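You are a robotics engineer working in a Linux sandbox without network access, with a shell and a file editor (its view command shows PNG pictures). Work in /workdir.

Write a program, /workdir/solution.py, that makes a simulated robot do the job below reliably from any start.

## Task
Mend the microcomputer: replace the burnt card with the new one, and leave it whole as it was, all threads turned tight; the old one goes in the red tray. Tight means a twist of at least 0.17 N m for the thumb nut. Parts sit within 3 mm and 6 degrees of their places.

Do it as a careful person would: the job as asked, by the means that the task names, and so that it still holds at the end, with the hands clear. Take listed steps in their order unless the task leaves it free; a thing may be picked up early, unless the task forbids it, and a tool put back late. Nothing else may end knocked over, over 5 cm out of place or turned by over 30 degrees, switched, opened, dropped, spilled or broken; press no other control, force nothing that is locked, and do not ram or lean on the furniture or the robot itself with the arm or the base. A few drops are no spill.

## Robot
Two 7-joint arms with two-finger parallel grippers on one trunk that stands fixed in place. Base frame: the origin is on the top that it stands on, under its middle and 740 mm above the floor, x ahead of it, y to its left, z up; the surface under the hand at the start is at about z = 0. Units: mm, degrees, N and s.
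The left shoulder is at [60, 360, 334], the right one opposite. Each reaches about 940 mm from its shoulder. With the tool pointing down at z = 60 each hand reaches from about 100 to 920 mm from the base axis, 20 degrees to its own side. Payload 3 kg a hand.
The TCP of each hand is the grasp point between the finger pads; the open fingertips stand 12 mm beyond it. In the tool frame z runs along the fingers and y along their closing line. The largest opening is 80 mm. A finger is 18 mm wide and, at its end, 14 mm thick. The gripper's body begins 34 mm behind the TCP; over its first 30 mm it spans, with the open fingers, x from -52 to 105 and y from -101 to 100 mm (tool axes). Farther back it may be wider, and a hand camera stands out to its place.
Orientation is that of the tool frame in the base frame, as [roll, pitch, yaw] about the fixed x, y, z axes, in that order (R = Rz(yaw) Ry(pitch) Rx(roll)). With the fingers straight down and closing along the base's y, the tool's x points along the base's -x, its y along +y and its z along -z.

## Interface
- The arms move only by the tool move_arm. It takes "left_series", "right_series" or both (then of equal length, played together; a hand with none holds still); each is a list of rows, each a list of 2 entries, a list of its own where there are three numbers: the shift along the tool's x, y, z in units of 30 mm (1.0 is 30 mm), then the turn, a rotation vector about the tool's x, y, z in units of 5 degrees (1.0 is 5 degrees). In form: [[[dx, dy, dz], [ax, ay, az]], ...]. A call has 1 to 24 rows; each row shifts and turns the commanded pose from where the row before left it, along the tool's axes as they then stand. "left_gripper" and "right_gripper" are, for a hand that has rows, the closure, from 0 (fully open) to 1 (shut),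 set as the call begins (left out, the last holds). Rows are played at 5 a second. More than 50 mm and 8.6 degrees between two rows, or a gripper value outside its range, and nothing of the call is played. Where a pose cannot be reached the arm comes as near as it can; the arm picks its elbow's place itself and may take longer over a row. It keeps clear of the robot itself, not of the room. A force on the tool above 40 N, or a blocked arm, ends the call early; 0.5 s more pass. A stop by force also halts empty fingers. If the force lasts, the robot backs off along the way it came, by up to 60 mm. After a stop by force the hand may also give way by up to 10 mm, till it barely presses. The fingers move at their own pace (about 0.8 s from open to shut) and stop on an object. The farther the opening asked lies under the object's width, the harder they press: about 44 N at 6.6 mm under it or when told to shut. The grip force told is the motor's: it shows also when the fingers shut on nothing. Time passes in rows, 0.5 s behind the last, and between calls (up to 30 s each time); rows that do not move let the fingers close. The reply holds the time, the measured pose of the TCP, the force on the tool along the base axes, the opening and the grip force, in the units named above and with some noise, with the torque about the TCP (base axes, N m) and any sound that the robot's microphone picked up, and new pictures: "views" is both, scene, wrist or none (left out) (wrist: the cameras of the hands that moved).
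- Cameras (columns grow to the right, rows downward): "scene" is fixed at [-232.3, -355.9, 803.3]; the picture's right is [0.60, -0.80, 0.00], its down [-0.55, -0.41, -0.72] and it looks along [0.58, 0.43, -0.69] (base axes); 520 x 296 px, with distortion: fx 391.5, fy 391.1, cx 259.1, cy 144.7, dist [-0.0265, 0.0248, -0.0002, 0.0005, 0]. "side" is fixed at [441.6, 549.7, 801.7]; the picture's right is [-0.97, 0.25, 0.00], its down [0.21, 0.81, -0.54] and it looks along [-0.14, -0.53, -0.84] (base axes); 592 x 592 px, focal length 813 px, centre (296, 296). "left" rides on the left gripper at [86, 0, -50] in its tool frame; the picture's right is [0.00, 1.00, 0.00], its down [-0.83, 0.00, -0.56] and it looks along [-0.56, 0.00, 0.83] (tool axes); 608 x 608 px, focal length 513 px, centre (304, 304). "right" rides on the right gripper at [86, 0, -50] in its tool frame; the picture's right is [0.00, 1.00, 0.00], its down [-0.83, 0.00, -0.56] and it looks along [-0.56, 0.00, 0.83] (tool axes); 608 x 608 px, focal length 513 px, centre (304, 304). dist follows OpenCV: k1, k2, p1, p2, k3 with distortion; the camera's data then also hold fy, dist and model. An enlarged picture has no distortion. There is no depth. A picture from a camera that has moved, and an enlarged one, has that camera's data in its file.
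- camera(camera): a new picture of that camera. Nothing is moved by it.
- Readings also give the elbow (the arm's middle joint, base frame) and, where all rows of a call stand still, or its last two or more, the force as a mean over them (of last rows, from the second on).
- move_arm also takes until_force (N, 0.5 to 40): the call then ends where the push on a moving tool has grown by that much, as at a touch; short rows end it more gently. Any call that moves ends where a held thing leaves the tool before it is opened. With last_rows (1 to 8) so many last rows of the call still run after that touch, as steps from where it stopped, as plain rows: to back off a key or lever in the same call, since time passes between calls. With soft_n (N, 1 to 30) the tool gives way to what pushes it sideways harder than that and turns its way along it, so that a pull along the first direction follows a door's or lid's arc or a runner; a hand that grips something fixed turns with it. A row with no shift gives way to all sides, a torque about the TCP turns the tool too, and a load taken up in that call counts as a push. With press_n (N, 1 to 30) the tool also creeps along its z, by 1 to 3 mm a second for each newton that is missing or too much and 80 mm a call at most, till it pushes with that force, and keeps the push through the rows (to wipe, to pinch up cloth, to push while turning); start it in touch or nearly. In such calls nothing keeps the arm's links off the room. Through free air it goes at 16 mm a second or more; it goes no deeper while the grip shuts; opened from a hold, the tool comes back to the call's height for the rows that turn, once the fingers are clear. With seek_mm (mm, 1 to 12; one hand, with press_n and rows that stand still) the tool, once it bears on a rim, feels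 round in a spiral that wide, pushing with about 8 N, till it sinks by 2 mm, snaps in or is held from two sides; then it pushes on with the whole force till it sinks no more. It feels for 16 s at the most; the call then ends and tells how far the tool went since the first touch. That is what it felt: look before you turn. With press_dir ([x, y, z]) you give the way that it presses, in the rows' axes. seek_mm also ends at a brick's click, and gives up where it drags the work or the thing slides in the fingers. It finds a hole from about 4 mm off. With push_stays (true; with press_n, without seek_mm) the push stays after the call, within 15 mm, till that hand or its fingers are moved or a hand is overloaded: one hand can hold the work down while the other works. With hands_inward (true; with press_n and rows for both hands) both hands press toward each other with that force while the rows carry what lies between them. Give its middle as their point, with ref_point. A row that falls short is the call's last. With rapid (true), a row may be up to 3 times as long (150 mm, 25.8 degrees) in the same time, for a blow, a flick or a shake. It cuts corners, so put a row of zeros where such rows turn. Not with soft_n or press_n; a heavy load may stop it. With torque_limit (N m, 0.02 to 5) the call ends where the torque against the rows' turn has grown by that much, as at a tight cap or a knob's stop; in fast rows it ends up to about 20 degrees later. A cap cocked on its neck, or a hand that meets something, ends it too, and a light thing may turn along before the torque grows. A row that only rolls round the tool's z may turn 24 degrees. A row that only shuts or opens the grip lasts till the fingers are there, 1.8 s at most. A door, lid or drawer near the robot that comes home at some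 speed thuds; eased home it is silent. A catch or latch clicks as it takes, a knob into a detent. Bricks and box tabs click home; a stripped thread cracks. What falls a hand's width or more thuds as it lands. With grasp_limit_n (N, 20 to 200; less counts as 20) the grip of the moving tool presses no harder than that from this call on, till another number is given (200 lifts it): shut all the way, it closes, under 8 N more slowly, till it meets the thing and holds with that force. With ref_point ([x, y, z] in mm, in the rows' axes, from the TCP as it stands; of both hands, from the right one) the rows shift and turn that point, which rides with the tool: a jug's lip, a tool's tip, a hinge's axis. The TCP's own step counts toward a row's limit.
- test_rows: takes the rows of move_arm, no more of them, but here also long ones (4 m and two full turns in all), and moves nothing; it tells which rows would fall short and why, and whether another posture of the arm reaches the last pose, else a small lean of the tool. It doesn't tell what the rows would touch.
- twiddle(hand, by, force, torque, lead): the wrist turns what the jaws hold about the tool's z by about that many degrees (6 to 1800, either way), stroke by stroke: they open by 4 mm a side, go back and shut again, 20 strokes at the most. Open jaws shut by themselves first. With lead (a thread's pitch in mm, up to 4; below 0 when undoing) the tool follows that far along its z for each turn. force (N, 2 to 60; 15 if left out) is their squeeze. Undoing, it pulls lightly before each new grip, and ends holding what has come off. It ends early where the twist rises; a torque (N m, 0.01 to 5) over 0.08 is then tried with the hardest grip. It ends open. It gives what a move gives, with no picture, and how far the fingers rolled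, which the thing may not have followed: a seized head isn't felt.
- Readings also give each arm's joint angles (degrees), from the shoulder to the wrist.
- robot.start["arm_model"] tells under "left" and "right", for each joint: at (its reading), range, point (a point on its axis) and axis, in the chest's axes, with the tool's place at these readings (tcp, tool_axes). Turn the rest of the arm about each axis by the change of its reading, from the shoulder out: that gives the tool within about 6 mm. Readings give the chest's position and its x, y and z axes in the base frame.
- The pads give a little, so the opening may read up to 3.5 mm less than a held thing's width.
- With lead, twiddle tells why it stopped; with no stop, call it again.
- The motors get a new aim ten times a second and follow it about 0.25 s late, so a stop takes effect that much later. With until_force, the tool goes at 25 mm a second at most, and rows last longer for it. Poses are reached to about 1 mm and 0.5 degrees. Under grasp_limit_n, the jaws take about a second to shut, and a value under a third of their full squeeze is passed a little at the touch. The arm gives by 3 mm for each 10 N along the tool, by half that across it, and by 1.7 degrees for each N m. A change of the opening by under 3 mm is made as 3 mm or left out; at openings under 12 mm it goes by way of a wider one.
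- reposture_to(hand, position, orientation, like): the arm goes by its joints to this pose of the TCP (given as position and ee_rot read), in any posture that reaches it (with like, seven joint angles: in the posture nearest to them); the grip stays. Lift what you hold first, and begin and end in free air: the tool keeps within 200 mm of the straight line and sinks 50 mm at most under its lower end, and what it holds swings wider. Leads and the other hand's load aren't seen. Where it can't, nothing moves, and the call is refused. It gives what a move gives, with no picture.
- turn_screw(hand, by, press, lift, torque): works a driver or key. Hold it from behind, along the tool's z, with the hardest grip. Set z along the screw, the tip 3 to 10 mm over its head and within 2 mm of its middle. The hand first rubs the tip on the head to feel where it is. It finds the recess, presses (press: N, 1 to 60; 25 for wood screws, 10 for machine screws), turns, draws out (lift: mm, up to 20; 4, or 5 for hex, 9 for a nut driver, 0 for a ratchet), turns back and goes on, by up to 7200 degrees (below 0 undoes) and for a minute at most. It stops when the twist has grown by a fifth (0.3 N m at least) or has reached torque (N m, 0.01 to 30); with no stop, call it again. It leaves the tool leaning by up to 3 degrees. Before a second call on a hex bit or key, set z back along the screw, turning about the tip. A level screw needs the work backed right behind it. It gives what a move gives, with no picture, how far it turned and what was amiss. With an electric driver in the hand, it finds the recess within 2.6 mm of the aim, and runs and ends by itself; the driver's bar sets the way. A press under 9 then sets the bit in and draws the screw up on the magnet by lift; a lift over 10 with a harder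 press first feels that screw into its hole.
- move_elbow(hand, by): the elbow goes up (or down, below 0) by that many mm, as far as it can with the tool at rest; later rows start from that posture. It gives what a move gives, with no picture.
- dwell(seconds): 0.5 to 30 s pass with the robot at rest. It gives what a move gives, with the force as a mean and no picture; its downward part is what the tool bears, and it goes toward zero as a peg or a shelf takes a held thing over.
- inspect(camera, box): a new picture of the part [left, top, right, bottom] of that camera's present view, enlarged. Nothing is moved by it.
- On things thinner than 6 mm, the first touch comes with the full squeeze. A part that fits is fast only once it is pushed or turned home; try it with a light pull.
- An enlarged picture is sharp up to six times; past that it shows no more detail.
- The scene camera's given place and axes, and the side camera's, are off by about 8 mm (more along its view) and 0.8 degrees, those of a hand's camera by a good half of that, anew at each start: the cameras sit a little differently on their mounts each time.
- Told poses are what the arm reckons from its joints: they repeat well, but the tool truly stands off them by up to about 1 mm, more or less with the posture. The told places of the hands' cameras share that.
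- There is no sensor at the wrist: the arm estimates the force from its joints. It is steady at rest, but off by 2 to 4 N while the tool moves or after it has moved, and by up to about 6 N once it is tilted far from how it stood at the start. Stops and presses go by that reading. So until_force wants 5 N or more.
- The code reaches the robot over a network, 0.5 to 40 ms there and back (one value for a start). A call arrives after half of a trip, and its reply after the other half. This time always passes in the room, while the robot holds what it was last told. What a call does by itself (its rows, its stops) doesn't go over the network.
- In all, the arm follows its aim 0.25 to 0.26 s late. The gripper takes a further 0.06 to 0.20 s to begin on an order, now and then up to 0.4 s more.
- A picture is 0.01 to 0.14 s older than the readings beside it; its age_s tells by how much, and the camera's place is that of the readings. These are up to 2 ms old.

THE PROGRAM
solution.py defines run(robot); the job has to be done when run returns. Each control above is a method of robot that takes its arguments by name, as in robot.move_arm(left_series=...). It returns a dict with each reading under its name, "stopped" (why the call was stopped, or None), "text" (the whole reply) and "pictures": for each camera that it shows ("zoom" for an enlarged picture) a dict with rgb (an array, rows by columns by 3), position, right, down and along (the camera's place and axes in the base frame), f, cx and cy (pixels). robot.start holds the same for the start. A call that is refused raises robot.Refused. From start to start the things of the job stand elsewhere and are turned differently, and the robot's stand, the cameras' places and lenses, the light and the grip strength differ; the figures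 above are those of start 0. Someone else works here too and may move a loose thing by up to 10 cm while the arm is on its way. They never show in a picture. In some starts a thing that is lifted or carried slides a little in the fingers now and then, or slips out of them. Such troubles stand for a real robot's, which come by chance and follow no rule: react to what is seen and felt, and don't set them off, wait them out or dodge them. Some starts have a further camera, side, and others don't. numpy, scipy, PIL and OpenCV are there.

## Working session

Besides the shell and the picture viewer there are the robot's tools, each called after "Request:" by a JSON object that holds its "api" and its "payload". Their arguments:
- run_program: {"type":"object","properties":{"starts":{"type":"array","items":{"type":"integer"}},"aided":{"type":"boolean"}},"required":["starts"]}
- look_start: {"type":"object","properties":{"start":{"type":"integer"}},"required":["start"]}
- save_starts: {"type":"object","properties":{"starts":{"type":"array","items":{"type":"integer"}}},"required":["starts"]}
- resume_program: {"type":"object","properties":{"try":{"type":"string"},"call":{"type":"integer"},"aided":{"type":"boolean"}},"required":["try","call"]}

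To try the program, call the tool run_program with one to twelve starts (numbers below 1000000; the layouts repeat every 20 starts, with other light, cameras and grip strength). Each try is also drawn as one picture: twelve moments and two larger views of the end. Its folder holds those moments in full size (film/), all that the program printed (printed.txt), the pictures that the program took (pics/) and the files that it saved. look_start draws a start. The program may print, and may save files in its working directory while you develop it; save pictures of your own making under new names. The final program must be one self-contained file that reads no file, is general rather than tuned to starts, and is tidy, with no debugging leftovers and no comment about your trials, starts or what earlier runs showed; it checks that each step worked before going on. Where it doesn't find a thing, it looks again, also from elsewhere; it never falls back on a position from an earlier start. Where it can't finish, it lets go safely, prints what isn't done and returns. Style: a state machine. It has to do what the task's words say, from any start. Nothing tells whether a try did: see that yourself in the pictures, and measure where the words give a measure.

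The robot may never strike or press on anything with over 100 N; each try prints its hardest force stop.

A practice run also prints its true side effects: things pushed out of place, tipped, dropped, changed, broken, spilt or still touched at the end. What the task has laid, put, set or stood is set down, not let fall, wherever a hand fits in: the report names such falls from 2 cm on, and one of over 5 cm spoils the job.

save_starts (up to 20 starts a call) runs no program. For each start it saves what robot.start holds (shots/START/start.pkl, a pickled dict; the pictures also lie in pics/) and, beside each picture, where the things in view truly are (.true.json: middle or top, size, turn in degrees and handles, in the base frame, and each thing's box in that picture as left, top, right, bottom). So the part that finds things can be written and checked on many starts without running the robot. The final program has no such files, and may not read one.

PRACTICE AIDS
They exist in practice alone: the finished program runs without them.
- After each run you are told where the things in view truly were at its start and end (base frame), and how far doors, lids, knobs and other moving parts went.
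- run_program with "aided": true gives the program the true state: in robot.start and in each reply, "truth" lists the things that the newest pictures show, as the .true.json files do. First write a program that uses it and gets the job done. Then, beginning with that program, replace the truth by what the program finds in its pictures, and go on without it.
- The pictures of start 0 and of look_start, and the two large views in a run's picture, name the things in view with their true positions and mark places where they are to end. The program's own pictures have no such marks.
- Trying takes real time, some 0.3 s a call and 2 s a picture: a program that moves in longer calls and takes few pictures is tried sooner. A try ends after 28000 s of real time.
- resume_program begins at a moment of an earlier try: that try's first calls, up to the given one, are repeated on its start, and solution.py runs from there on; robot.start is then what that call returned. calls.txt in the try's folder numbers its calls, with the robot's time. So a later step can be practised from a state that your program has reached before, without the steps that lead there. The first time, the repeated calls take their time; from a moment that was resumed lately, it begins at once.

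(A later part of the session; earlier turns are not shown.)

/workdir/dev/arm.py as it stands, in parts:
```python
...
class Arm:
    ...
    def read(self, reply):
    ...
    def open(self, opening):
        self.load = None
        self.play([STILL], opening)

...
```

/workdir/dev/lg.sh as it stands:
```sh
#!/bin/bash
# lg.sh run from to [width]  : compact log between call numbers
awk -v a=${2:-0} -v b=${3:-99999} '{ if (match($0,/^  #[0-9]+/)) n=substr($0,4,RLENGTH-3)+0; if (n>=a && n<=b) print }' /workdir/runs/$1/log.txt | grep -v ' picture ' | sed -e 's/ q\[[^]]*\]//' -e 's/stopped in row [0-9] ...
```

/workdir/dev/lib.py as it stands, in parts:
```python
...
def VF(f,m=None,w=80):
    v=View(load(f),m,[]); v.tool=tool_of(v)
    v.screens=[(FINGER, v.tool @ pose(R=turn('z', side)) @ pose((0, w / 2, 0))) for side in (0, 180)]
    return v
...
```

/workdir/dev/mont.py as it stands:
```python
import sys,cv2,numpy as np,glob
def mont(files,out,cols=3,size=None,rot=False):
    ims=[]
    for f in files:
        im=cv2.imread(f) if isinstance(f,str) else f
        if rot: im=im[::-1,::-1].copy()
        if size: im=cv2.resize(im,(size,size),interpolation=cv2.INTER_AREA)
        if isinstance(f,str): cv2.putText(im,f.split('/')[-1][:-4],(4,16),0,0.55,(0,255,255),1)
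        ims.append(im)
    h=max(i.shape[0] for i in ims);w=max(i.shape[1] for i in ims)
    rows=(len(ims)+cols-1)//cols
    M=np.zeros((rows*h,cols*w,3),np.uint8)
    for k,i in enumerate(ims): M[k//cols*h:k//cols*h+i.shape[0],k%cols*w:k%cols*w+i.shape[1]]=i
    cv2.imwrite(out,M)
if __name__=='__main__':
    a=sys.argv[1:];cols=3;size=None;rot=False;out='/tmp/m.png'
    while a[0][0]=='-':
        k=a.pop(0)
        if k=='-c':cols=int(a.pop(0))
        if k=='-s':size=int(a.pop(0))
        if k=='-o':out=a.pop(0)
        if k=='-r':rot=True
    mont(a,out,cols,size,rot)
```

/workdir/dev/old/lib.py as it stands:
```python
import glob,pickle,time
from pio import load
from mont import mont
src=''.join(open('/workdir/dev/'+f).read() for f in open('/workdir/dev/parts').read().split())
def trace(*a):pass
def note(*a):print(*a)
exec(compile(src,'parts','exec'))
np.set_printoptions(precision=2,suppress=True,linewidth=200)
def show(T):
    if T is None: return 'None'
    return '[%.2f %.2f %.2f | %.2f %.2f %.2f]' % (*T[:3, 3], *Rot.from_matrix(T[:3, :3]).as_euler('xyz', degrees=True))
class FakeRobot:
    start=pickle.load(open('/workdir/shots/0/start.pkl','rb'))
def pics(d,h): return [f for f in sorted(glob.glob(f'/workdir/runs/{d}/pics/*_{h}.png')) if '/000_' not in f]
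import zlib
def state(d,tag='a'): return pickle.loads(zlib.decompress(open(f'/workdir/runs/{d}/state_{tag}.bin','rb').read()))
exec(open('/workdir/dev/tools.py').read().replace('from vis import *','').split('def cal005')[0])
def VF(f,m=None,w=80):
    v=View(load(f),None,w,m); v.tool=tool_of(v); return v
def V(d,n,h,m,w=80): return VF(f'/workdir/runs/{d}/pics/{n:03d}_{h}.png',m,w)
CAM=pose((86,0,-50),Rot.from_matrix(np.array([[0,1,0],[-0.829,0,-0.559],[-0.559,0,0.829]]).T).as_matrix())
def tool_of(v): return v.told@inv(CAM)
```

```bash
cd /workdir && dev/lg.sh 014_start46 197 272 200 | grep -v 'TRUE lid\|swing<\|rise<travel'
```

```text
examine burnt card [ 324.21 -212.03   28.  ] [(np.float64(0.92), '[318.94 -195.13 12.50 | 88 0 -160]'), (np.float64(0.83), '[348.03 -199.86 8.50 | -88 0 -40]'), (np.float64(0.76), '[327.34 -246.91 8.5
refit burnt card [319.54 -191.64 7.46 | 91.13 0.61 -162.18] share 0.84 [0.9]
refit burnt card [349.22 -199.45 10.24 | -88.56 -5.40 -38.68] share 0.31 [0.8]
refit burnt card [325.32 -243.83 10.62 | -84.36 -4.09 107.65] share 0.35 [0.69]
refit burnt card [342.23 -262.19 8.49 | 89.62 -0.80 17.84] share 0.68 [0.67]
TRUE burnt card [ 330.2 -225.     8.1] err [ 0.2  1.  -0.9] yaw -162.2/-76.0 tilt 91.1/90
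STATE put the new card in its slot call 197
#198 t313.6 L go<travel<withdraw p[281.0 -9.1 359.3] y-90.7 F[-1.3, -0.9, 1.2] T-0.08 w52.2 
#203 t325.7 R go<travel<see_cage p[280.3 -10.3 210.1] y89.2 F[-1.0, -1.2, -0.4] T0.12 w36.4 
refit cage [280.62 -9.81 105 | 0 0 -0.16] share 0.97 [0.73]
TRUE cage [280.6  -9.8  58. ] err [0.6 0.2 0. ] yaw -0.2/-90.0 tilt 0.0/0
#205 t327.5 R go<travel<views_of p[157.4 135.6 218.0] y89.9 F[0.0, -2.7, -2.8] T0.11 w36.4 
#207 t329.7 R go<travel<views_of p[156.3 137.8 218.1] y30.1 F[0.3, -2.2, -1.9] T-0.05 w36.4 
examine new card [158.54 139.99  68.  ] [(np.float64(0.75), '[158.92 141.70 78 | 0 0 16]'), (np.float64(0.69), '[157.03 155.50 60.50 | -88 0 16]'), (np.float64(0.69), '[152.77 140.71 78 | 0 0 -168]'),
refit new card [158.06 143.68 76.08 | 0.79 0.72 12.66] share 0.92 [0.62]
refit new card [155.41 158.69 55.02 | -88.93 1.63 13.56] share 0.20 [0.66]
refit new card [158.05 143.68 76.08 | -0.79 -0.69 -167.35] share 0.92 [0.33]
refit new card [152.66 157.05 52.65 | -88.91 4.16 9.79] share 0.20 [0.68]
TRUE new card [157.5 144.1  41.1] err [0.5 0.1 0.1] yaw 12.7/-77.0 tilt 1.1/1
grip right 0.4 [158.10 143.65 78.48 | 179.28 0.79 -77.35]
TRUE new card [157.5 144.1  41.1] err [0.5 0.1 0.1] yaw 12.7/-77.0 tilt 1.1/1
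#209 t332.9 R go<travel<take p[157.8 143.3 124.4] y102.9 F[-2.4, -1.1, -1.6] T0.06 w52.6 
refit new card [157.86 143.61 75.14 | 2.37 -0.03 12.69] share 0.97 [0.87]
TRUE new card [157.6 145.   40.2] err [ 0.6  1.  -0.8] yaw 12.7/-77.0 tilt 2.4/1
#211 t333.7 R go<grasp<take p[157.7 143.3 116.2] y102.7 F[-0.8, -0.6, -1.1] T0.04 w52.6 
#212 t335.6 R feel<descend<grasp p[158.5 143.9 83.2] y102.6 F[0.8, -2.9, -0.1] T0.23 w52.6 
#213 t336.9 R feel<grasp<take p[156.9 143.6 77.5] y102.7 F[1.5, -1.9, -0.1] T0.18 w52.6 
#214 t338.5 R shut<grasp<take p[156.9 143.6 77.6] y102.7 F[1.9, -1.7, 0.1] T0.18 w35.3 
#215 t339.9 R go<take<insert p[157.3 143.5 89.4] y102.7 F[2.1, -1.0, -2.2] T0.06 w34.9 
TROUBLE put the new card in its slot the new card slipped out of the fingers
#217 t342.1 R open<back_off p[157.2 143.8 178.4] y102.7 F[-1.4, -1.8, -1.8] T-0.08 w36.0 
#218 t344.4 R feel<back_off p[156.9 144.0 223.3] y102.7 F[-0.2, -1.6, -1.9] T-0.17 w36.0 
STATE put the new card in its slot call 218
#219 t345.7 R go<travel<views_of p[156.8 139.7 329.2] y89.8 F[-0.6, -2.4, -2.3] T-0.07 w36.0 
#221 t347.9 R go<travel<views_of p[160.3 141.6 327.7] y150.3 F[-0.3, -1.3, -1.6] T0.13 w36.0 
examine new card [157.2 143.8 178.5] [(np.float64(0.73), '[155.46 159.91 44.50 | -88 0 16]'), (np.float64(0.71), '[144.79 166.17 12.50 | -88 0 16]'), (np.float64(0.7), '[158.91 143.06 82 | 0 0 8]'), (
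refit new card [156.75 160.71 44.73 | -83.69 3.93 12.21] share 0.30 [0.71]
refit new card [146.26 167.37 5.07 | -117.50 -2.49 16.06] share 0.37 [0.72]
refit new card [164.88 142.51 93.41 | 3.14 6.99 12.92] share 0.96 [0.56]
refit new card [163.77 141.65 95.45 | 3.56 -9.55 8.04] share 0.71 [0.54]
TRUE new card [160.3 143.4  58.7] err [ 0.3  0.4 -1.3] yaw 12.9/-78.0 tilt 7.7/8
grip right 0.4 [165.20 142.45 95.78 | 173 3.12 -77.46]
TRUE new card [160.3 143.4  58.7] err [ 0.3  0.4 -1.3] yaw 12.9/-78.0 tilt 7.7/8
#223 t350.9 R go<travel<take p[165.2 143.2 140.8] y103.0 F[0.1, -1.5, -0.9] T0.08 w51.8 
refit new card [164.71 142.81 93.56 | 3.54 6.91 12.84] share 0.79 [0.86]
TRUE new card [160.1 144.   58.9] err [ 0.1  1.  -1.1] yaw 12.8/-78.0 tilt 7.8/8
#225 t351.6 R go<grasp<take p[164.9 142.7 132.8] y102.9 F[-0.3, -0.4, -0.2] T0.11 w51.8 
#226 t353.5 R feel<descend<grasp p[165.5 142.6 101.7] y102.5 F[0.0, -0.8, -1.0] T0.07 w51.8 
#227 t354.8 R feel<grasp<take p[165.7 143.6 96.0] y102.9 F[-1.2, -0.4, -0.6] T0.05 w51.8 
#228 t355.8 R shut<grasp<take p[165.5 143.7 96.1] y103.0 F[-1.4, 0.0, -0.9] T0.02 w35.3 
#229 t357.1 R go<take<insert p[165.6 144.0 107.9] y102.9 F[-1.3, -1.1, -5.2] T-0.03 w35.3 
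#231 t360.6 R go<travel<insert p[280.9 6.3 188.7] y90.0 F[-1.0, 4.7, -4.3] T0.32 w35.3 
refit cage [280.28 -10.45 105 | 0 0 -0.44] share 0.38 [0.1]
#233 t361.8 R go<travel<views_of p[280.8 -13.9 255.0] y89.6 F[-0.3, -0.9, -3.0] T-0.04 w34.9 
#235 t364.0 R go<travel<views_of p[277.0 -11.7 255.6] y30.5 F[1.0, -2.5, -0.9] T-0.04 w34.9 
examine cage [280.62  -9.81 105.  ] [(np.float64(0.87), '[293.61 -25.54 105 | 0 0 -12]'), (np.float64(0.82), '[292.50 -25.46 105 | 0 0 -4]'), (np.float64(0.69), '[301.81 -24.60 105 | 0 0 -16]')]
refit cage [293.45 -25.07 105 | 0 0 -10.57] share 0.97 [0.87]
refit cage [293.45 -25.07 105 | 0 0 -10.56] share 0.97 [0.87]
refit cage [297.09 -25.73 105 | 0 0 -10.67] share 0.70 [0.81]
TRUE cage [293.5 -25.1  58. ] err [0.5 0.9 0. ] yaw -10.6/-101.0 tilt 0.0/0
TROUBLE put the new card in its slot the cage has been moved
STATE put the new card in its slot call 236
#237 t366.4 R go<travel<insert p[296.5 -10.7 188.0] y79.0 F[-0.4, -3.0, -0.6] T0.14 w34.9 
refit cage [293.34 -25.52 105 | 0 0 -10.50] share 0.98 [0.74]
TRUE cage [293.3 -25.5  58. ] err [0.3 0.5 0. ] yaw -10.5/-101.0 tilt 0.0/0
#239 t367.8 R go<insert p[296.9 -11.2 153.0] y79.9 F[-1.0, -0.9, -2.3] T-0.01 w34.9 
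refit new card [293.39 -15.69 151.02 | 3.81 -1.77 -11.21] share 0.47 [0.43]
refit new card [294.68 -13.90 150.04 | -0.76 -1.45 -11.28] share 0.48 [0.38]
refit new card [295.61 -5.80 149.68 | -3.20 -1.25 -10.84] share 0.37 [0.57]
refit new card [295.18 -11.05 148.58 | -7.77 -2.39 -12.14] share 0.48 [0.41]
refit new card [299.17 -6.11 148.62 | 3.44 1.62 -8.39] share 0.43 [0.59]
refit new card [295.12 -18.88 149.83 | 2.35 -0.51 -11.03] share 0.38 [0.31]
refit new card [295.45 -2.49 147.49 | -0.31 -1.79 -10.69] share 0.45 [0.63]
refit new card [295.44 -9.11 147.99 | -17.92 -1.05 -10.45] share 0.48 [0.36]
refit new card [294.39 -11.71 152.05 | 16.68 -0.95 -12.23] share 0.38 [0.67]
hold [-1.86 1.78 5 | 162.78 1.25 -89.64]
TRUE new card [294.1 -19.8 114.7] err [ -5.9 -28.8  -9.3] yaw -10.4/-99.0 tilt 17.9/45
refit cage [293.45 -25.28 105 | 0 0 -10.57] share 0.99 [0.67]
TRUE cage [293.5 -25.3  58. ] err [0.5 0.7 0. ] yaw -10.6/-101.0 tilt 0.0/0
#242 t369.4 R go<insert p[297.0 -17.4 144.9] y80.0 F[-2.3, -6.0, -0.6] T0.07 w34.9 
#243 t370.6 R feel<insert p[297.3 -17.4 141.6] y79.5 F[0.7, -3.3, -2.3] T-0.02 w34.9 TOUCH
#244 t371.5 R go<insert p[297.4 -12.8 154.8] y80.6 F[0.2, -1.5, -3.6] T-0.1 w34.9 
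refit new card [297.06 -12.99 152.07 | 1.52 2.14 -6.25] share 0.43 [0.5]
refit new card [295.21 -8.29 150.41 | -4.66 0.19 -9.25] share 0.49 [0.51]
refit new card [295.99 -5.61 150.28 | 1.17 -0.60 -14.13] share 0.48 [0.53]
refit new card [297.13 -8.69 150.73 | -9.77 1.30 -7] share 0.43 [0.54]
refit new card [295.94 -5.89 150.06 | 6.14 -1.32 -13.89] share 0.46 [0.51]
refit new card [293.78 -17.18 148.75 | 3.20 -1.23 -10.07] share 0.35 [0.41]
refit new card [296.98 -3.71 153.01 | -1.27 -0.34 -9.62] share 0.47 [0.5]
refit new card [295.92 -10.93 151.72 | -14.47 1.09 -9.13] share 0.49 [0.54]
refit new card [300.14 -1.06 148.08 | 11.25 1.36 -9.65] share 0.61 [0.52]
hold [-9.49 -0.94 9.98 | 173.95 0.06 -89.74]
TRUE new card [300.5   5.8 113.8] err [ -0.5  -8.2 -17.2] yaw -9.6/-101.0 tilt 11.3/57
refit cage [294.09 -24.43 105 | 0 0 -9.80] share 0.98 [0.76]
TRUE cage [294.1 -24.4  58. ] err [1.1 0.6 0. ] yaw -9.8/-100.0 tilt 0.0/0
#247 t372.9 R go<insert p[293.9 -20.7 150.9] y80.7 F[-0.3, 0.3, -2.3] T0.1 w34.9 
#248 t374.4 R feel<insert p[294.1 -19.7 148.1] y80.6 F[-0.3, 2.4, 0.1] T-0.03 w34.9 TOUCH
#249 t375.3 R go<insert p[293.4 -22.2 159.5] y80.6 F[0.6, -1.0, -1.8] T0.03 w34.9 
refit new card [296.60 -10.78 149.67 | -1.22 0.50 -8.40] share 0.54 [0.54]
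refit new card [296.49 -13.81 151.39 | -4.42 0.35 -9.60] share 0.55 [0.54]
refit new card [296.78 -4.74 146.60 | -0.34 -0.57 -10.29] share 0.50 [0.65]
refit new card [296.53 -13.95 151.98 | -12.30 0.56 -8.67] share 0.48 [0.49]
refit new card [296.20 -4.57 146.12 | 8.04 -2.01 -12.03] share 0.52 [0.59]
refit new card [293.77 -20.66 150.22 | 2.32 -1.08 -9.92] share 0.41 [0.39]
refit new card [295.47 -3.18 149.92 | -1.73 -1.67 -12.54] share 0.46 [0.59]
refit new card [297.28 -13.51 146.53 | -16.23 3.08 -5.47] share 0.36 [0.35]
refit new card [299.59 -4.11 147.77 | 14.08 0.51 -8.50] share 0.49 [0.67]
hold [-7.95 -1.63 8.94 | 169.98 -0.63 -89.77]
TRUE new card [295.8 -16.4 116.5] err [ -1.2 -15.4 -14.5] yaw -9.6/-99.0 tilt 4.4/46
refit cage [294.36 -24.39 105 | 0 0 -9.86] share 0.99 [0.77]
TRUE cage [294.4 -24.4  58. ] err [1.4 0.6 0. ] yaw -9.9/-100.0 tilt 0.0/0
#252 t376.9 R go<insert p[293.4 -19.2 147.9] y80.2 F[-0.2, -1.8, -1.2] T0.15 w34.9 
#253 t378.4 R feel<insert p[293.4 -18.7 145.6] y80.2 F[0.2, -1.8, 1.0] T0.13 w34.9 TOUCH
TROUBLE put the new card in its slot the new card does not go into its slot
#254 t380.7 R feel<back_off p[293.0 -19.5 190.1] y80.2 F[-0.4, -1.7, -3.3] T-0.08 w34.9 
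STATE put the new card in its slot call 254
#256 t382.1 R go<travel<insert p[294.1 -19.7 192.8] y80.2 F[-0.7, -1.6, -3.1] T0.09 w34.9 
refit cage [294.48 -24.53 105 | 0 0 -9.87] share 1 [0.77]
TRUE cage [294.5 -24.5  58. ] err [1.5 0.5 0. ] yaw -9.9/-100.0 tilt 0.0/0
#258 t383.5 R go<insert p[293.6 -19.5 157.6] y80.2 F[-1.6, -2.6, -1.7] T0.21 w34.9 
refit new card [297.42 -10.10 150.23 | -0.49 -0.26 -9.51] share 0.48 [0.55]
refit new card [295.62 -13.73 152.01 | -3.25 -0.77 -11.36] share 0.49 [0.51]
refit new card [297.31 -6.27 148.65 | 0.38 0.31 -8.81] share 0.53 [0.52]
refit new card [296.18 -12.06 151.49 | -5.99 -0.08 -8.14] share 0.41 [0.5]
refit new card [299.93 -4.89 147.51 | 7.02 0.14 -9.07] share 0.54 [0.58]
refit new card [294 -14.96 148.06 | 0.85 -2.27 -11.82] share 0.40 [0.43]
refit new card [298.77 6.19 146.93 | -5 -2.17 -14.35] share 0.46 [0.6]
refit new card [296.72 -12.53 147.55 | -11.27 0.81 -8.98] share 0.35 [0.35]
refit new card [300.39 -2.05 149.54 | 11.08 1.44 -6.31] share 0.47 [0.62]
hold [-13.48 -3.65 12.66 | 177.03 -0.85 -90.59]
TRUE new card [300.5  -0.6 112.8] err [  2.5  -4.6 -18.2] yaw -9.1/-99.0 tilt 7.0/50
refit cage [294.44 -24.30 105 | 0 0 -9.78] share 0.97 [0.76]
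TRUE cage [294.4 -24.3  58. ] err [1.4 0.7 0. ] yaw -9.8/-100.0 tilt 0.0/0
#261 t384.9 R go<insert p[290.5 -21.6 155.3] y79.7 F[0.1, 1.7, -0.9] T0.19 w34.9 
#262 t387.1 R feel<insert p[291.0 -22.9 145.5] y79.8 F[-0.3, -0.3, -0.8] T0.16 w34.9 TOUCH
#263 t388.0 R go<insert p[289.4 -24.7 162.3] y79.3 F[-0.4, -1.9, -1.6] T0.06 w34.9 
refit new card [295.51 -13.57 150.37 | 0.42 -1.44 -10.80] share 0.43 [0.58]
refit new card [295.30 -10.59 149 | -4.99 -1.21 -10.75] share 0.47 [0.54]
refit new card [297.55 -1.20 148.16 | -5.61 -0.39 -13.35] share 0.40 [0.6]
refit new card [295.07 -17.53 152.11 | -8.86 1.42 -8.47] share 0.47 [0.45]
refit new card [299.56 -3.63 148.85 | 4.05 0.83 -8.39] share 0.49 [0.58]
refit new card [294.77 -20.15 153.22 | -1.20 0.38 -9.09] share 0.48 [0.4]
refit new card [300.37 2.31 145.79 | -5.14 1.31 -8.08] share 0.38 [0.56]
refit new card [294.67 -11.97 144.16 | -17.85 -0.36 -10.80] share 0.40 [0.4]
refit new card [298.75 -4.43 149.58 | 12.98 1.26 -8.41] share 0.53 [0.69]
hold [-21.20 -5.19 13.56 | -168.98 -2.34 -92.24]
TRUE new card [299.2   3.5 115.5] err [  5.2   6.5 -19.5] yaw -8.4/-99.0 tilt 13.0/50
refit cage [294.11 -24.65 105 | 0 0 -9.83] share 0.97 [0.77]
TRUE cage [294.1 -24.7  58. ] err [1.1 0.3 0. ] yaw -9.8/-100.0 tilt 0.0/0
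#266 t389.4 R go<insert p[286.9 -27.6 158.7] y78.2 F[-0.4, -1.9, -1.1] T0.2 w34.9 
#267 t394.5 R feel<insert p[287.4 -25.2 114.6] y78.6 F[0.2, 0.8, 0.9] T0.11 w34.9 
STATE press the new card home call 267
#268 t397.0 R seat p[288.2 -25.6 113.2] y78.3 F[-1.3, -3.6, 27.5] T-0.04 w34.9 
#269 t398.5 R feel<seat p[288.0 -25.6 113.5] y78.2 F[-1.4, 6.5, 3.9] T-0.01 w34.9 
TRUE new card [297.3  -8.2  61.6] err [  5.3   0.8 -20.4] yaw -10.0/-100.0 tilt 0.9/38
#270 t399.9 R open<release<seat p[287.9 -25.7 113.3] y78.1 F[0.0, -1.4, -0.9] T0.23 w51.8 
#271 t401.2 R go<release<seat p[285.6 -28.3 156.8] y78.6 F[-0.3, -0.9, -0.5] T-0.2 w51.8 
refit cage [294.11 -24.83 105 | 0 0 -9.90] share 0.97 [0.79]
TRUE cage [294.1 -24.8  58. ] err [1.1 0.2 0. ] yaw -9.9/-100.0 tilt 0.0/0
seated [0.47 -0 -0.64 | -0 5.77 0] 0.4262295081967213
TRUE new card [293.5 -10.5  65.1] err [ 1.5 -5.5  4.1] yaw -9.9/-111.0 tilt 5.8/18
STATE put the lid on call 272
grip left 0.4 [432.03 231.16 17.28 | 179.96 0.03 134.55]
```

```bash
cd /workdir && cat runs/014_start46/calls.txt | sed -n '214,234p' | cut -c1-260; dev/lg.sh 014_start46 215 218 300; python dev/mont.py -c 4 -s 400 -o /tmp/m.png runs/014_start46/pics/2{10,20,22,24,32,34,36,40}_right.png
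```

```text
214 338.5 s move_arm
215 339.9 s move_arm
216 341.0 s move_arm
217 342.1 s move_arm
218 344.4 s move_arm
219 345.7 s move_arm
220 345.7 s camera
221 347.9 s move_arm
222 347.9 s camera
223 350.9 s move_arm
224 350.9 s camera
225 351.6 s move_arm
226 353.5 s move_arm
227 354.8 s move_arm
228 355.8 s move_arm
229 357.1 s move_arm
230 358.4 s move_arm
231 360.6 s move_arm
232 360.6 s camera
233 361.8 s move_arm
234 361.9 s camera
#215 t339.9 R go<take<insert p[157.3 143.5 89.4] y102.7 F[2.1, -1.0, -2.2] T0.06 w34.9 
#216 t341.0 R go<rise<travel p[157.2 143.8 178.5] y102.7 F[-1.4, -2.5, -1.6] T-0.14 w0.0 the held thing left the tool; the commanded pose is now the measured one
TROUBLE put the new card in its slot the new card slipped out of the fingers
#217 t342.1 R open<back_off p[157.2 143.8 178.4] y102.7 F[-1.4, -1.8, -1.8] T-0.08 w36.0 
#218 t344.4 R feel<back_off p[156.9 144.0 223.3] y102.7 F[-0.2, -1.6, -1.9] T-0.17 w36.0 
STATE put the new card in its slot call 218[ WARN:0@0.009] global loadsave.cpp:275 findDecoder imread_('runs/014_start46/pics/210_right.png'): can't open/read file: check file path/integrity
Traceback (most recent call last):
  File "/workdir/dev/mont.py", line 23, in <module>
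    mont(a,out,cols,size,rot)
    ~~~~^^^^^^^^^^^^^^^^^^^^^
  File "/workdir/dev/mont.py", line 7, in mont
    if size: im=cv2.resize(im,(size,size),interpolation=cv2.INTER_AREA)
                ~~~~~~~~~~^^^^^^^^^^^^^^^^^^^^^^^^^^^^^^^^^^^^^^^^^^^^^
cv2.error: OpenCV(4.12.0) /io/opencv/modules/imgproc/src/resize.cpp:4208: error: (-215:Assertion failed) !ssize.empty() in function 'resize'
```

View /tmp/m.png

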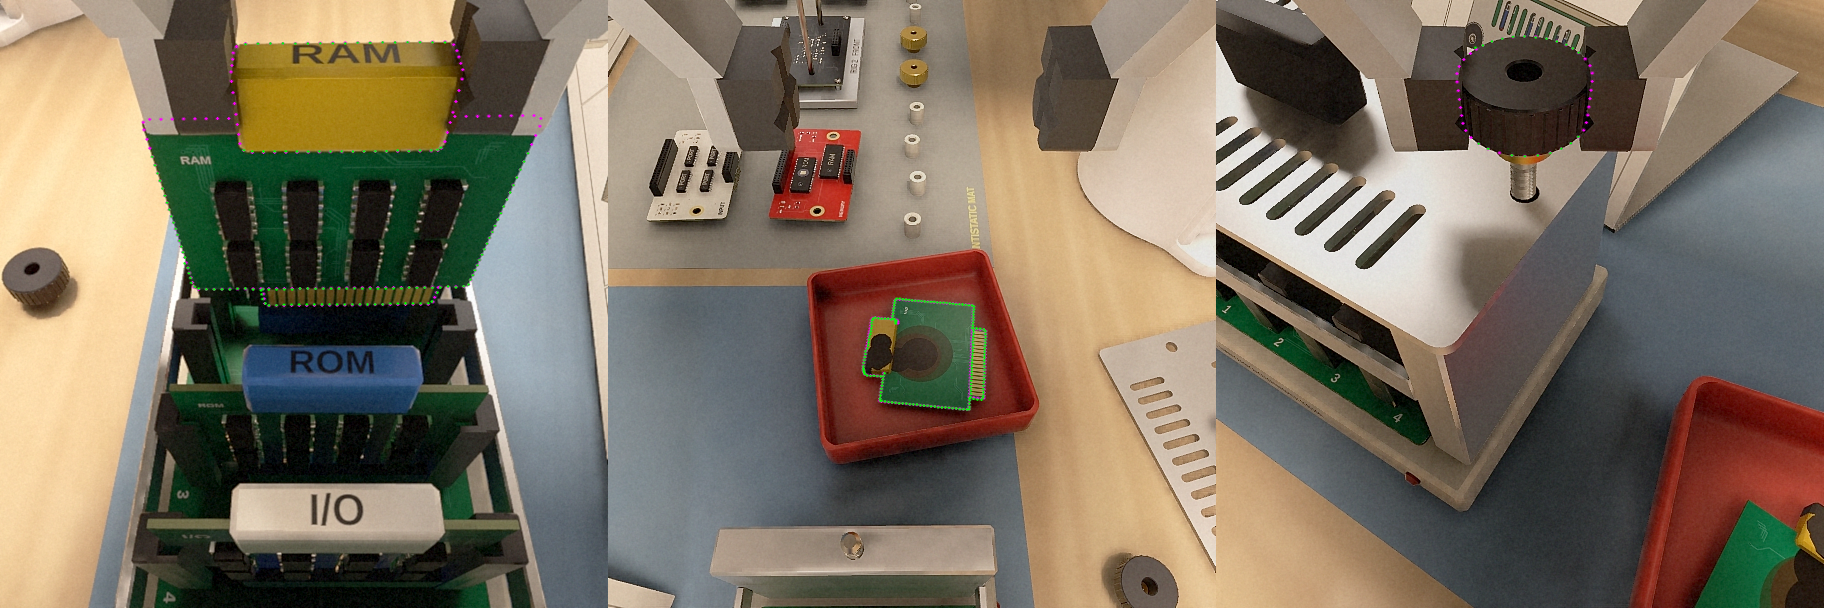

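```bash
cd /workdir && ls runs/014_start46/pics | grep png | tr '\n' ' '; grep -n picture runs/014_start46/log.txt | awk '{print $2}' | tr '\n' ' '
```

```text
000_left.png 000_right.png 000_scene.png 000_side.png 007_left.png 009_left.png 012_left.png 017_left.png 019_left.png 021_left.png 024_left.png 087_left.png 093_left.png 096_left.png 106_right.png 108_right.png 110_right.png 112_right.png 170_right.png 175_right.png 184_left.png 187_left.png 197_left.png 202_left.png 205_left.png 217_left.png 219_left.png 220_left.png 223_left.png 224_left.png 230_left.png 232_left.png 240_right.png 242_right.png 244_right.png 247_right.png 257_right.png 259_right.png 262_right.png 270_right.png 272_right.png 274_right.png 276_right.png 278_right.png 279_right.png 284_right.png 285_right.png 289_right.png 290_right.png 296_right.png 298_right.png 299_right.png 303_right.png 304_right.png 312_right.png 320_left.png 323_left.png 331_left.png 337_left.png 340_left.png 348_left.png 349_left.png 354_left.png 355_left.png 359_left.png 360_left.png 364_left.png 365_left.png 369_left.png 370_left.png 380_left.png 381_left.png 393_left.png #6 #8 #10 #14 #16 #18 #20 #70 #75 #77 #85 #87 #89 #91 #140 #145 #153 #155 #164 #169 #172 #183 #185 #186 #188 #189 #195 #197 #204 #206 #208 #210 #220 #222 #224 #232 #234 #236 #238 #240 #241 #245 #246 #250 #251 #257 #259 #260 #264 #265 #272 #279 #282 #290 #295 #298 #306 #307 #311 #312 #316 #317 #321 #322 #326 #327 #336 #337 #348 
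```

```bash
cd /workdir/dev && cat mont.py tools.py pio.py && cat >> lib.py <<'EOF'
import re
def picfile(d,n):
    calls=[int(m.group(1)) for m in re.finditer(r'#(\d+) picture',open(f'/workdir/runs/{d}/log.txt').read())]
    files=sorted((f for f in glob.glob(f'/workdir/runs/{d}/pics/*.png') if '/000_' not in f),key=lambda f:int(f.split('/')[-1].split('_')[0]))
    files=files[len(files)-len(calls):] if len(files)>len(calls) else files
    return files[calls.index(n)]
def st(d,n=None):
    fs=sorted(glob.glob(f'/workdir/runs/{d}/state_*.bin'))
    if n is not None: fs=[f for f in fs if int(f[-8:-4])<=n] or fs[:1]
    return pickle.loads(zlib.decompress(open(fs[-1],'rb').read()))
def VC(d,n,w=None):
    f=picfile(d,n); h='left' if 'left' in f else 'right'
    if w is None:
        w=80
        for m in re.finditer(r'#(\d+) t\S+ ([LR]) .*? w([\d.]+) q',open(f'/workdir/runs/{d}/log.txt').read()):
            if int(m.group(1))<n and m.group(2)==h[0].upper(): w=float(m.group(3))
    return VF(f,st(d)['arms'][h]['mount'],w)
EOF
cat > pm.py <<'EOF'
import sys,re,glob
from mont import mont
d=sys.argv[1]
calls=[int(m.group(1)) for m in re.finditer(r'#(\d+) picture',open(f'/workdir/runs/{d}/log.txt').read())]
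files=sorted((f for f in glob.glob(f'/workdir/runs/{d}/pics/*.png') if '/000_' not in f),key=lambda f:int(f.split('/')[-1].split('_')[0]))
files=files[len(files)-len(calls):] if len(files)>len(calls) else files
ns=[int(x) for x in sys.argv[2:]]
mont([files[calls.index(n)] for n in ns],'/tmp/m.png',min(4,len(ns)) if len(ns)!=6 else 3,608 if len(ns)<=3 else 450,False)
EOF
python pm.py 014_start46 210 220 222 224 232 234 236 240
```

```text
import sys,cv2,numpy as np,glob
def mont(files,out,cols=3,size=None,rot=False):
    ims=[]
    for f in files:
        im=cv2.imread(f) if isinstance(f,str) else f
        if rot: im=im[::-1,::-1].copy()
        if size: im=cv2.resize(im,(size,size),interpolation=cv2.INTER_AREA)
        if isinstance(f,str): cv2.putText(im,f.split('/')[-1][:-4],(4,16),0,0.55,(0,255,255),1)
        ims.append(im)
    h=max(i.shape[0] for i in ims);w=max(i.shape[1] for i in ims)
    rows=(len(ims)+cols-1)//cols
    M=np.zeros((rows*h,cols*w,3),np.uint8)
    for k,i in enumerate(ims): M[k//cols*h:k//cols*h+i.shape[0],k%cols*w:k%cols*w+i.shape[1]]=i
    cv2.imwrite(out,M)
if __name__=='__main__':
    a=sys.argv[1:];cols=3;size=None;rot=False;out='/tmp/m.png'
    while a[0][0]=='-':
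        k=a.pop(0)
        if k=='-c':cols=int(a.pop(0))
        if k=='-s':size=int(a.pop(0))
        if k=='-o':out=a.pop(0)
        if k=='-r':rot=True
    mont(a,out,cols,size,rot)
from vis import *
from pio import load
from mont import mont
import glob
np.set_printoptions(precision=2,suppress=True,linewidth=200)
def rect(view,T,u0,u1,v0,v1,res=0.1,gain=1.0,grid=5):
    """picture laid on plane z=0 of T; u right, v up"""
    us=np.arange(u0,u1,res)+res/2;vs=np.arange(v1,v0,-res)-res/2
    U,V=np.meshgrid(us,vs);P=carry(T,np.stack([U,V,0*U],-1))
    uv=view.project(P).astype('f4')
    im=cv2.remap(view.rgb,uv[...,0],uv[...,1],cv2.INTER_CUBIC)
    im=np.clip(255*(np.clip(im,0,255)/255)**(1/gain),0,255).astype(np.uint8)[:,:,::-1].copy()
    o=im.copy()
    for u in np.arange(np.ceil(u0/grid)*grid,u1,grid):
        x=int(round((u-u0)/res));cv2.line(o,(x,0),(x,9999),(255,255,0),1);cv2.putText(im,'%g'%u,(x+2,10),0,.35,(255,255,255))
    for v in np.arange(np.ceil(v0/grid)*grid,v1,grid):
        y=int(round((v1-v)/res));cv2.line(o,(0,y),(9999,y),(255,255,0),1);cv2.putText(im,'%g'%v,(1,y-2),0,.35,(255,255,255))
    return cv2.addWeighted(im,.75,o,.25,0)
def overlay(view,model,T,zoom=1,box=None,gain=1.3,matches=True):
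    e=model(carry(inv(T),view.eye))
    uv=view.project(carry(T,e.points))
    if box is None: box=[0,0,view.rgb.shape[1],view.rgb.shape[0]]
    if box=='auto':
        c=(uv.min(0)+uv.max(0))/2;h=min(300,(uv.max(0)-uv.min(0)).max()/2+25);c=np.clip(c,h,608-h);box=np.r_[c-h,c+h].astype(int);zoom=600/(2*h)
    im=view.rgb[box[1]:box[3],box[0]:box[2]]
    im=(255*(im/255)**(1/gain)).astype(np.uint8)[:,:,::-1]
    im=cv2.resize(im,None,fx=zoom,fy=zoom,interpolation=cv2.INTER_CUBIC)
    f=lambda p:tuple(np.round(((p+.5-box[:2])*zoom-.5)*16).astype(int))
    for p in uv:
        if np.abs(p).max()<3000: cv2.circle(im,f(p),14,(255,0,255),-1,cv2.LINE_AA,4)
    if matches:
        for p in match_edges(view,e,T,2)[1]: cv2.circle(im,f(p),11,(0,255,0),-1,cv2.LINE_AA,4)
    return im[::-1,::-1].copy()
def cal005(d,h):
    fl=[f for f in sorted(glob.glob(f'{d}/pics/*_left.png')) if '000_' not in f]
    sc,lid=spot_lid(View(load(fl[0])),(230,15),150,[105],np.arange(-90,90,3.))
    fs=fl[1:] if h=='left' else [f for f in sorted(glob.glob(f'{d}/pics/*_right.png')) if '000_' not in f]
    m,lid=calibrate([View(load(f)) for f in fs[:3]],lid)
    return m,lid,[View(load(f),m) for f in fs]
import json,cv2,numpy as np
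def load(path):
    path=path[:-4] if path.endswith('.png') else path
    d=json.load(open(path+'.json'))
    for k in('position','right','down','along'): d[k]=np.array(d[k])
    d['rgb']=cv2.imread(path+'.png')[:,:,::-1].copy()
    return d
```

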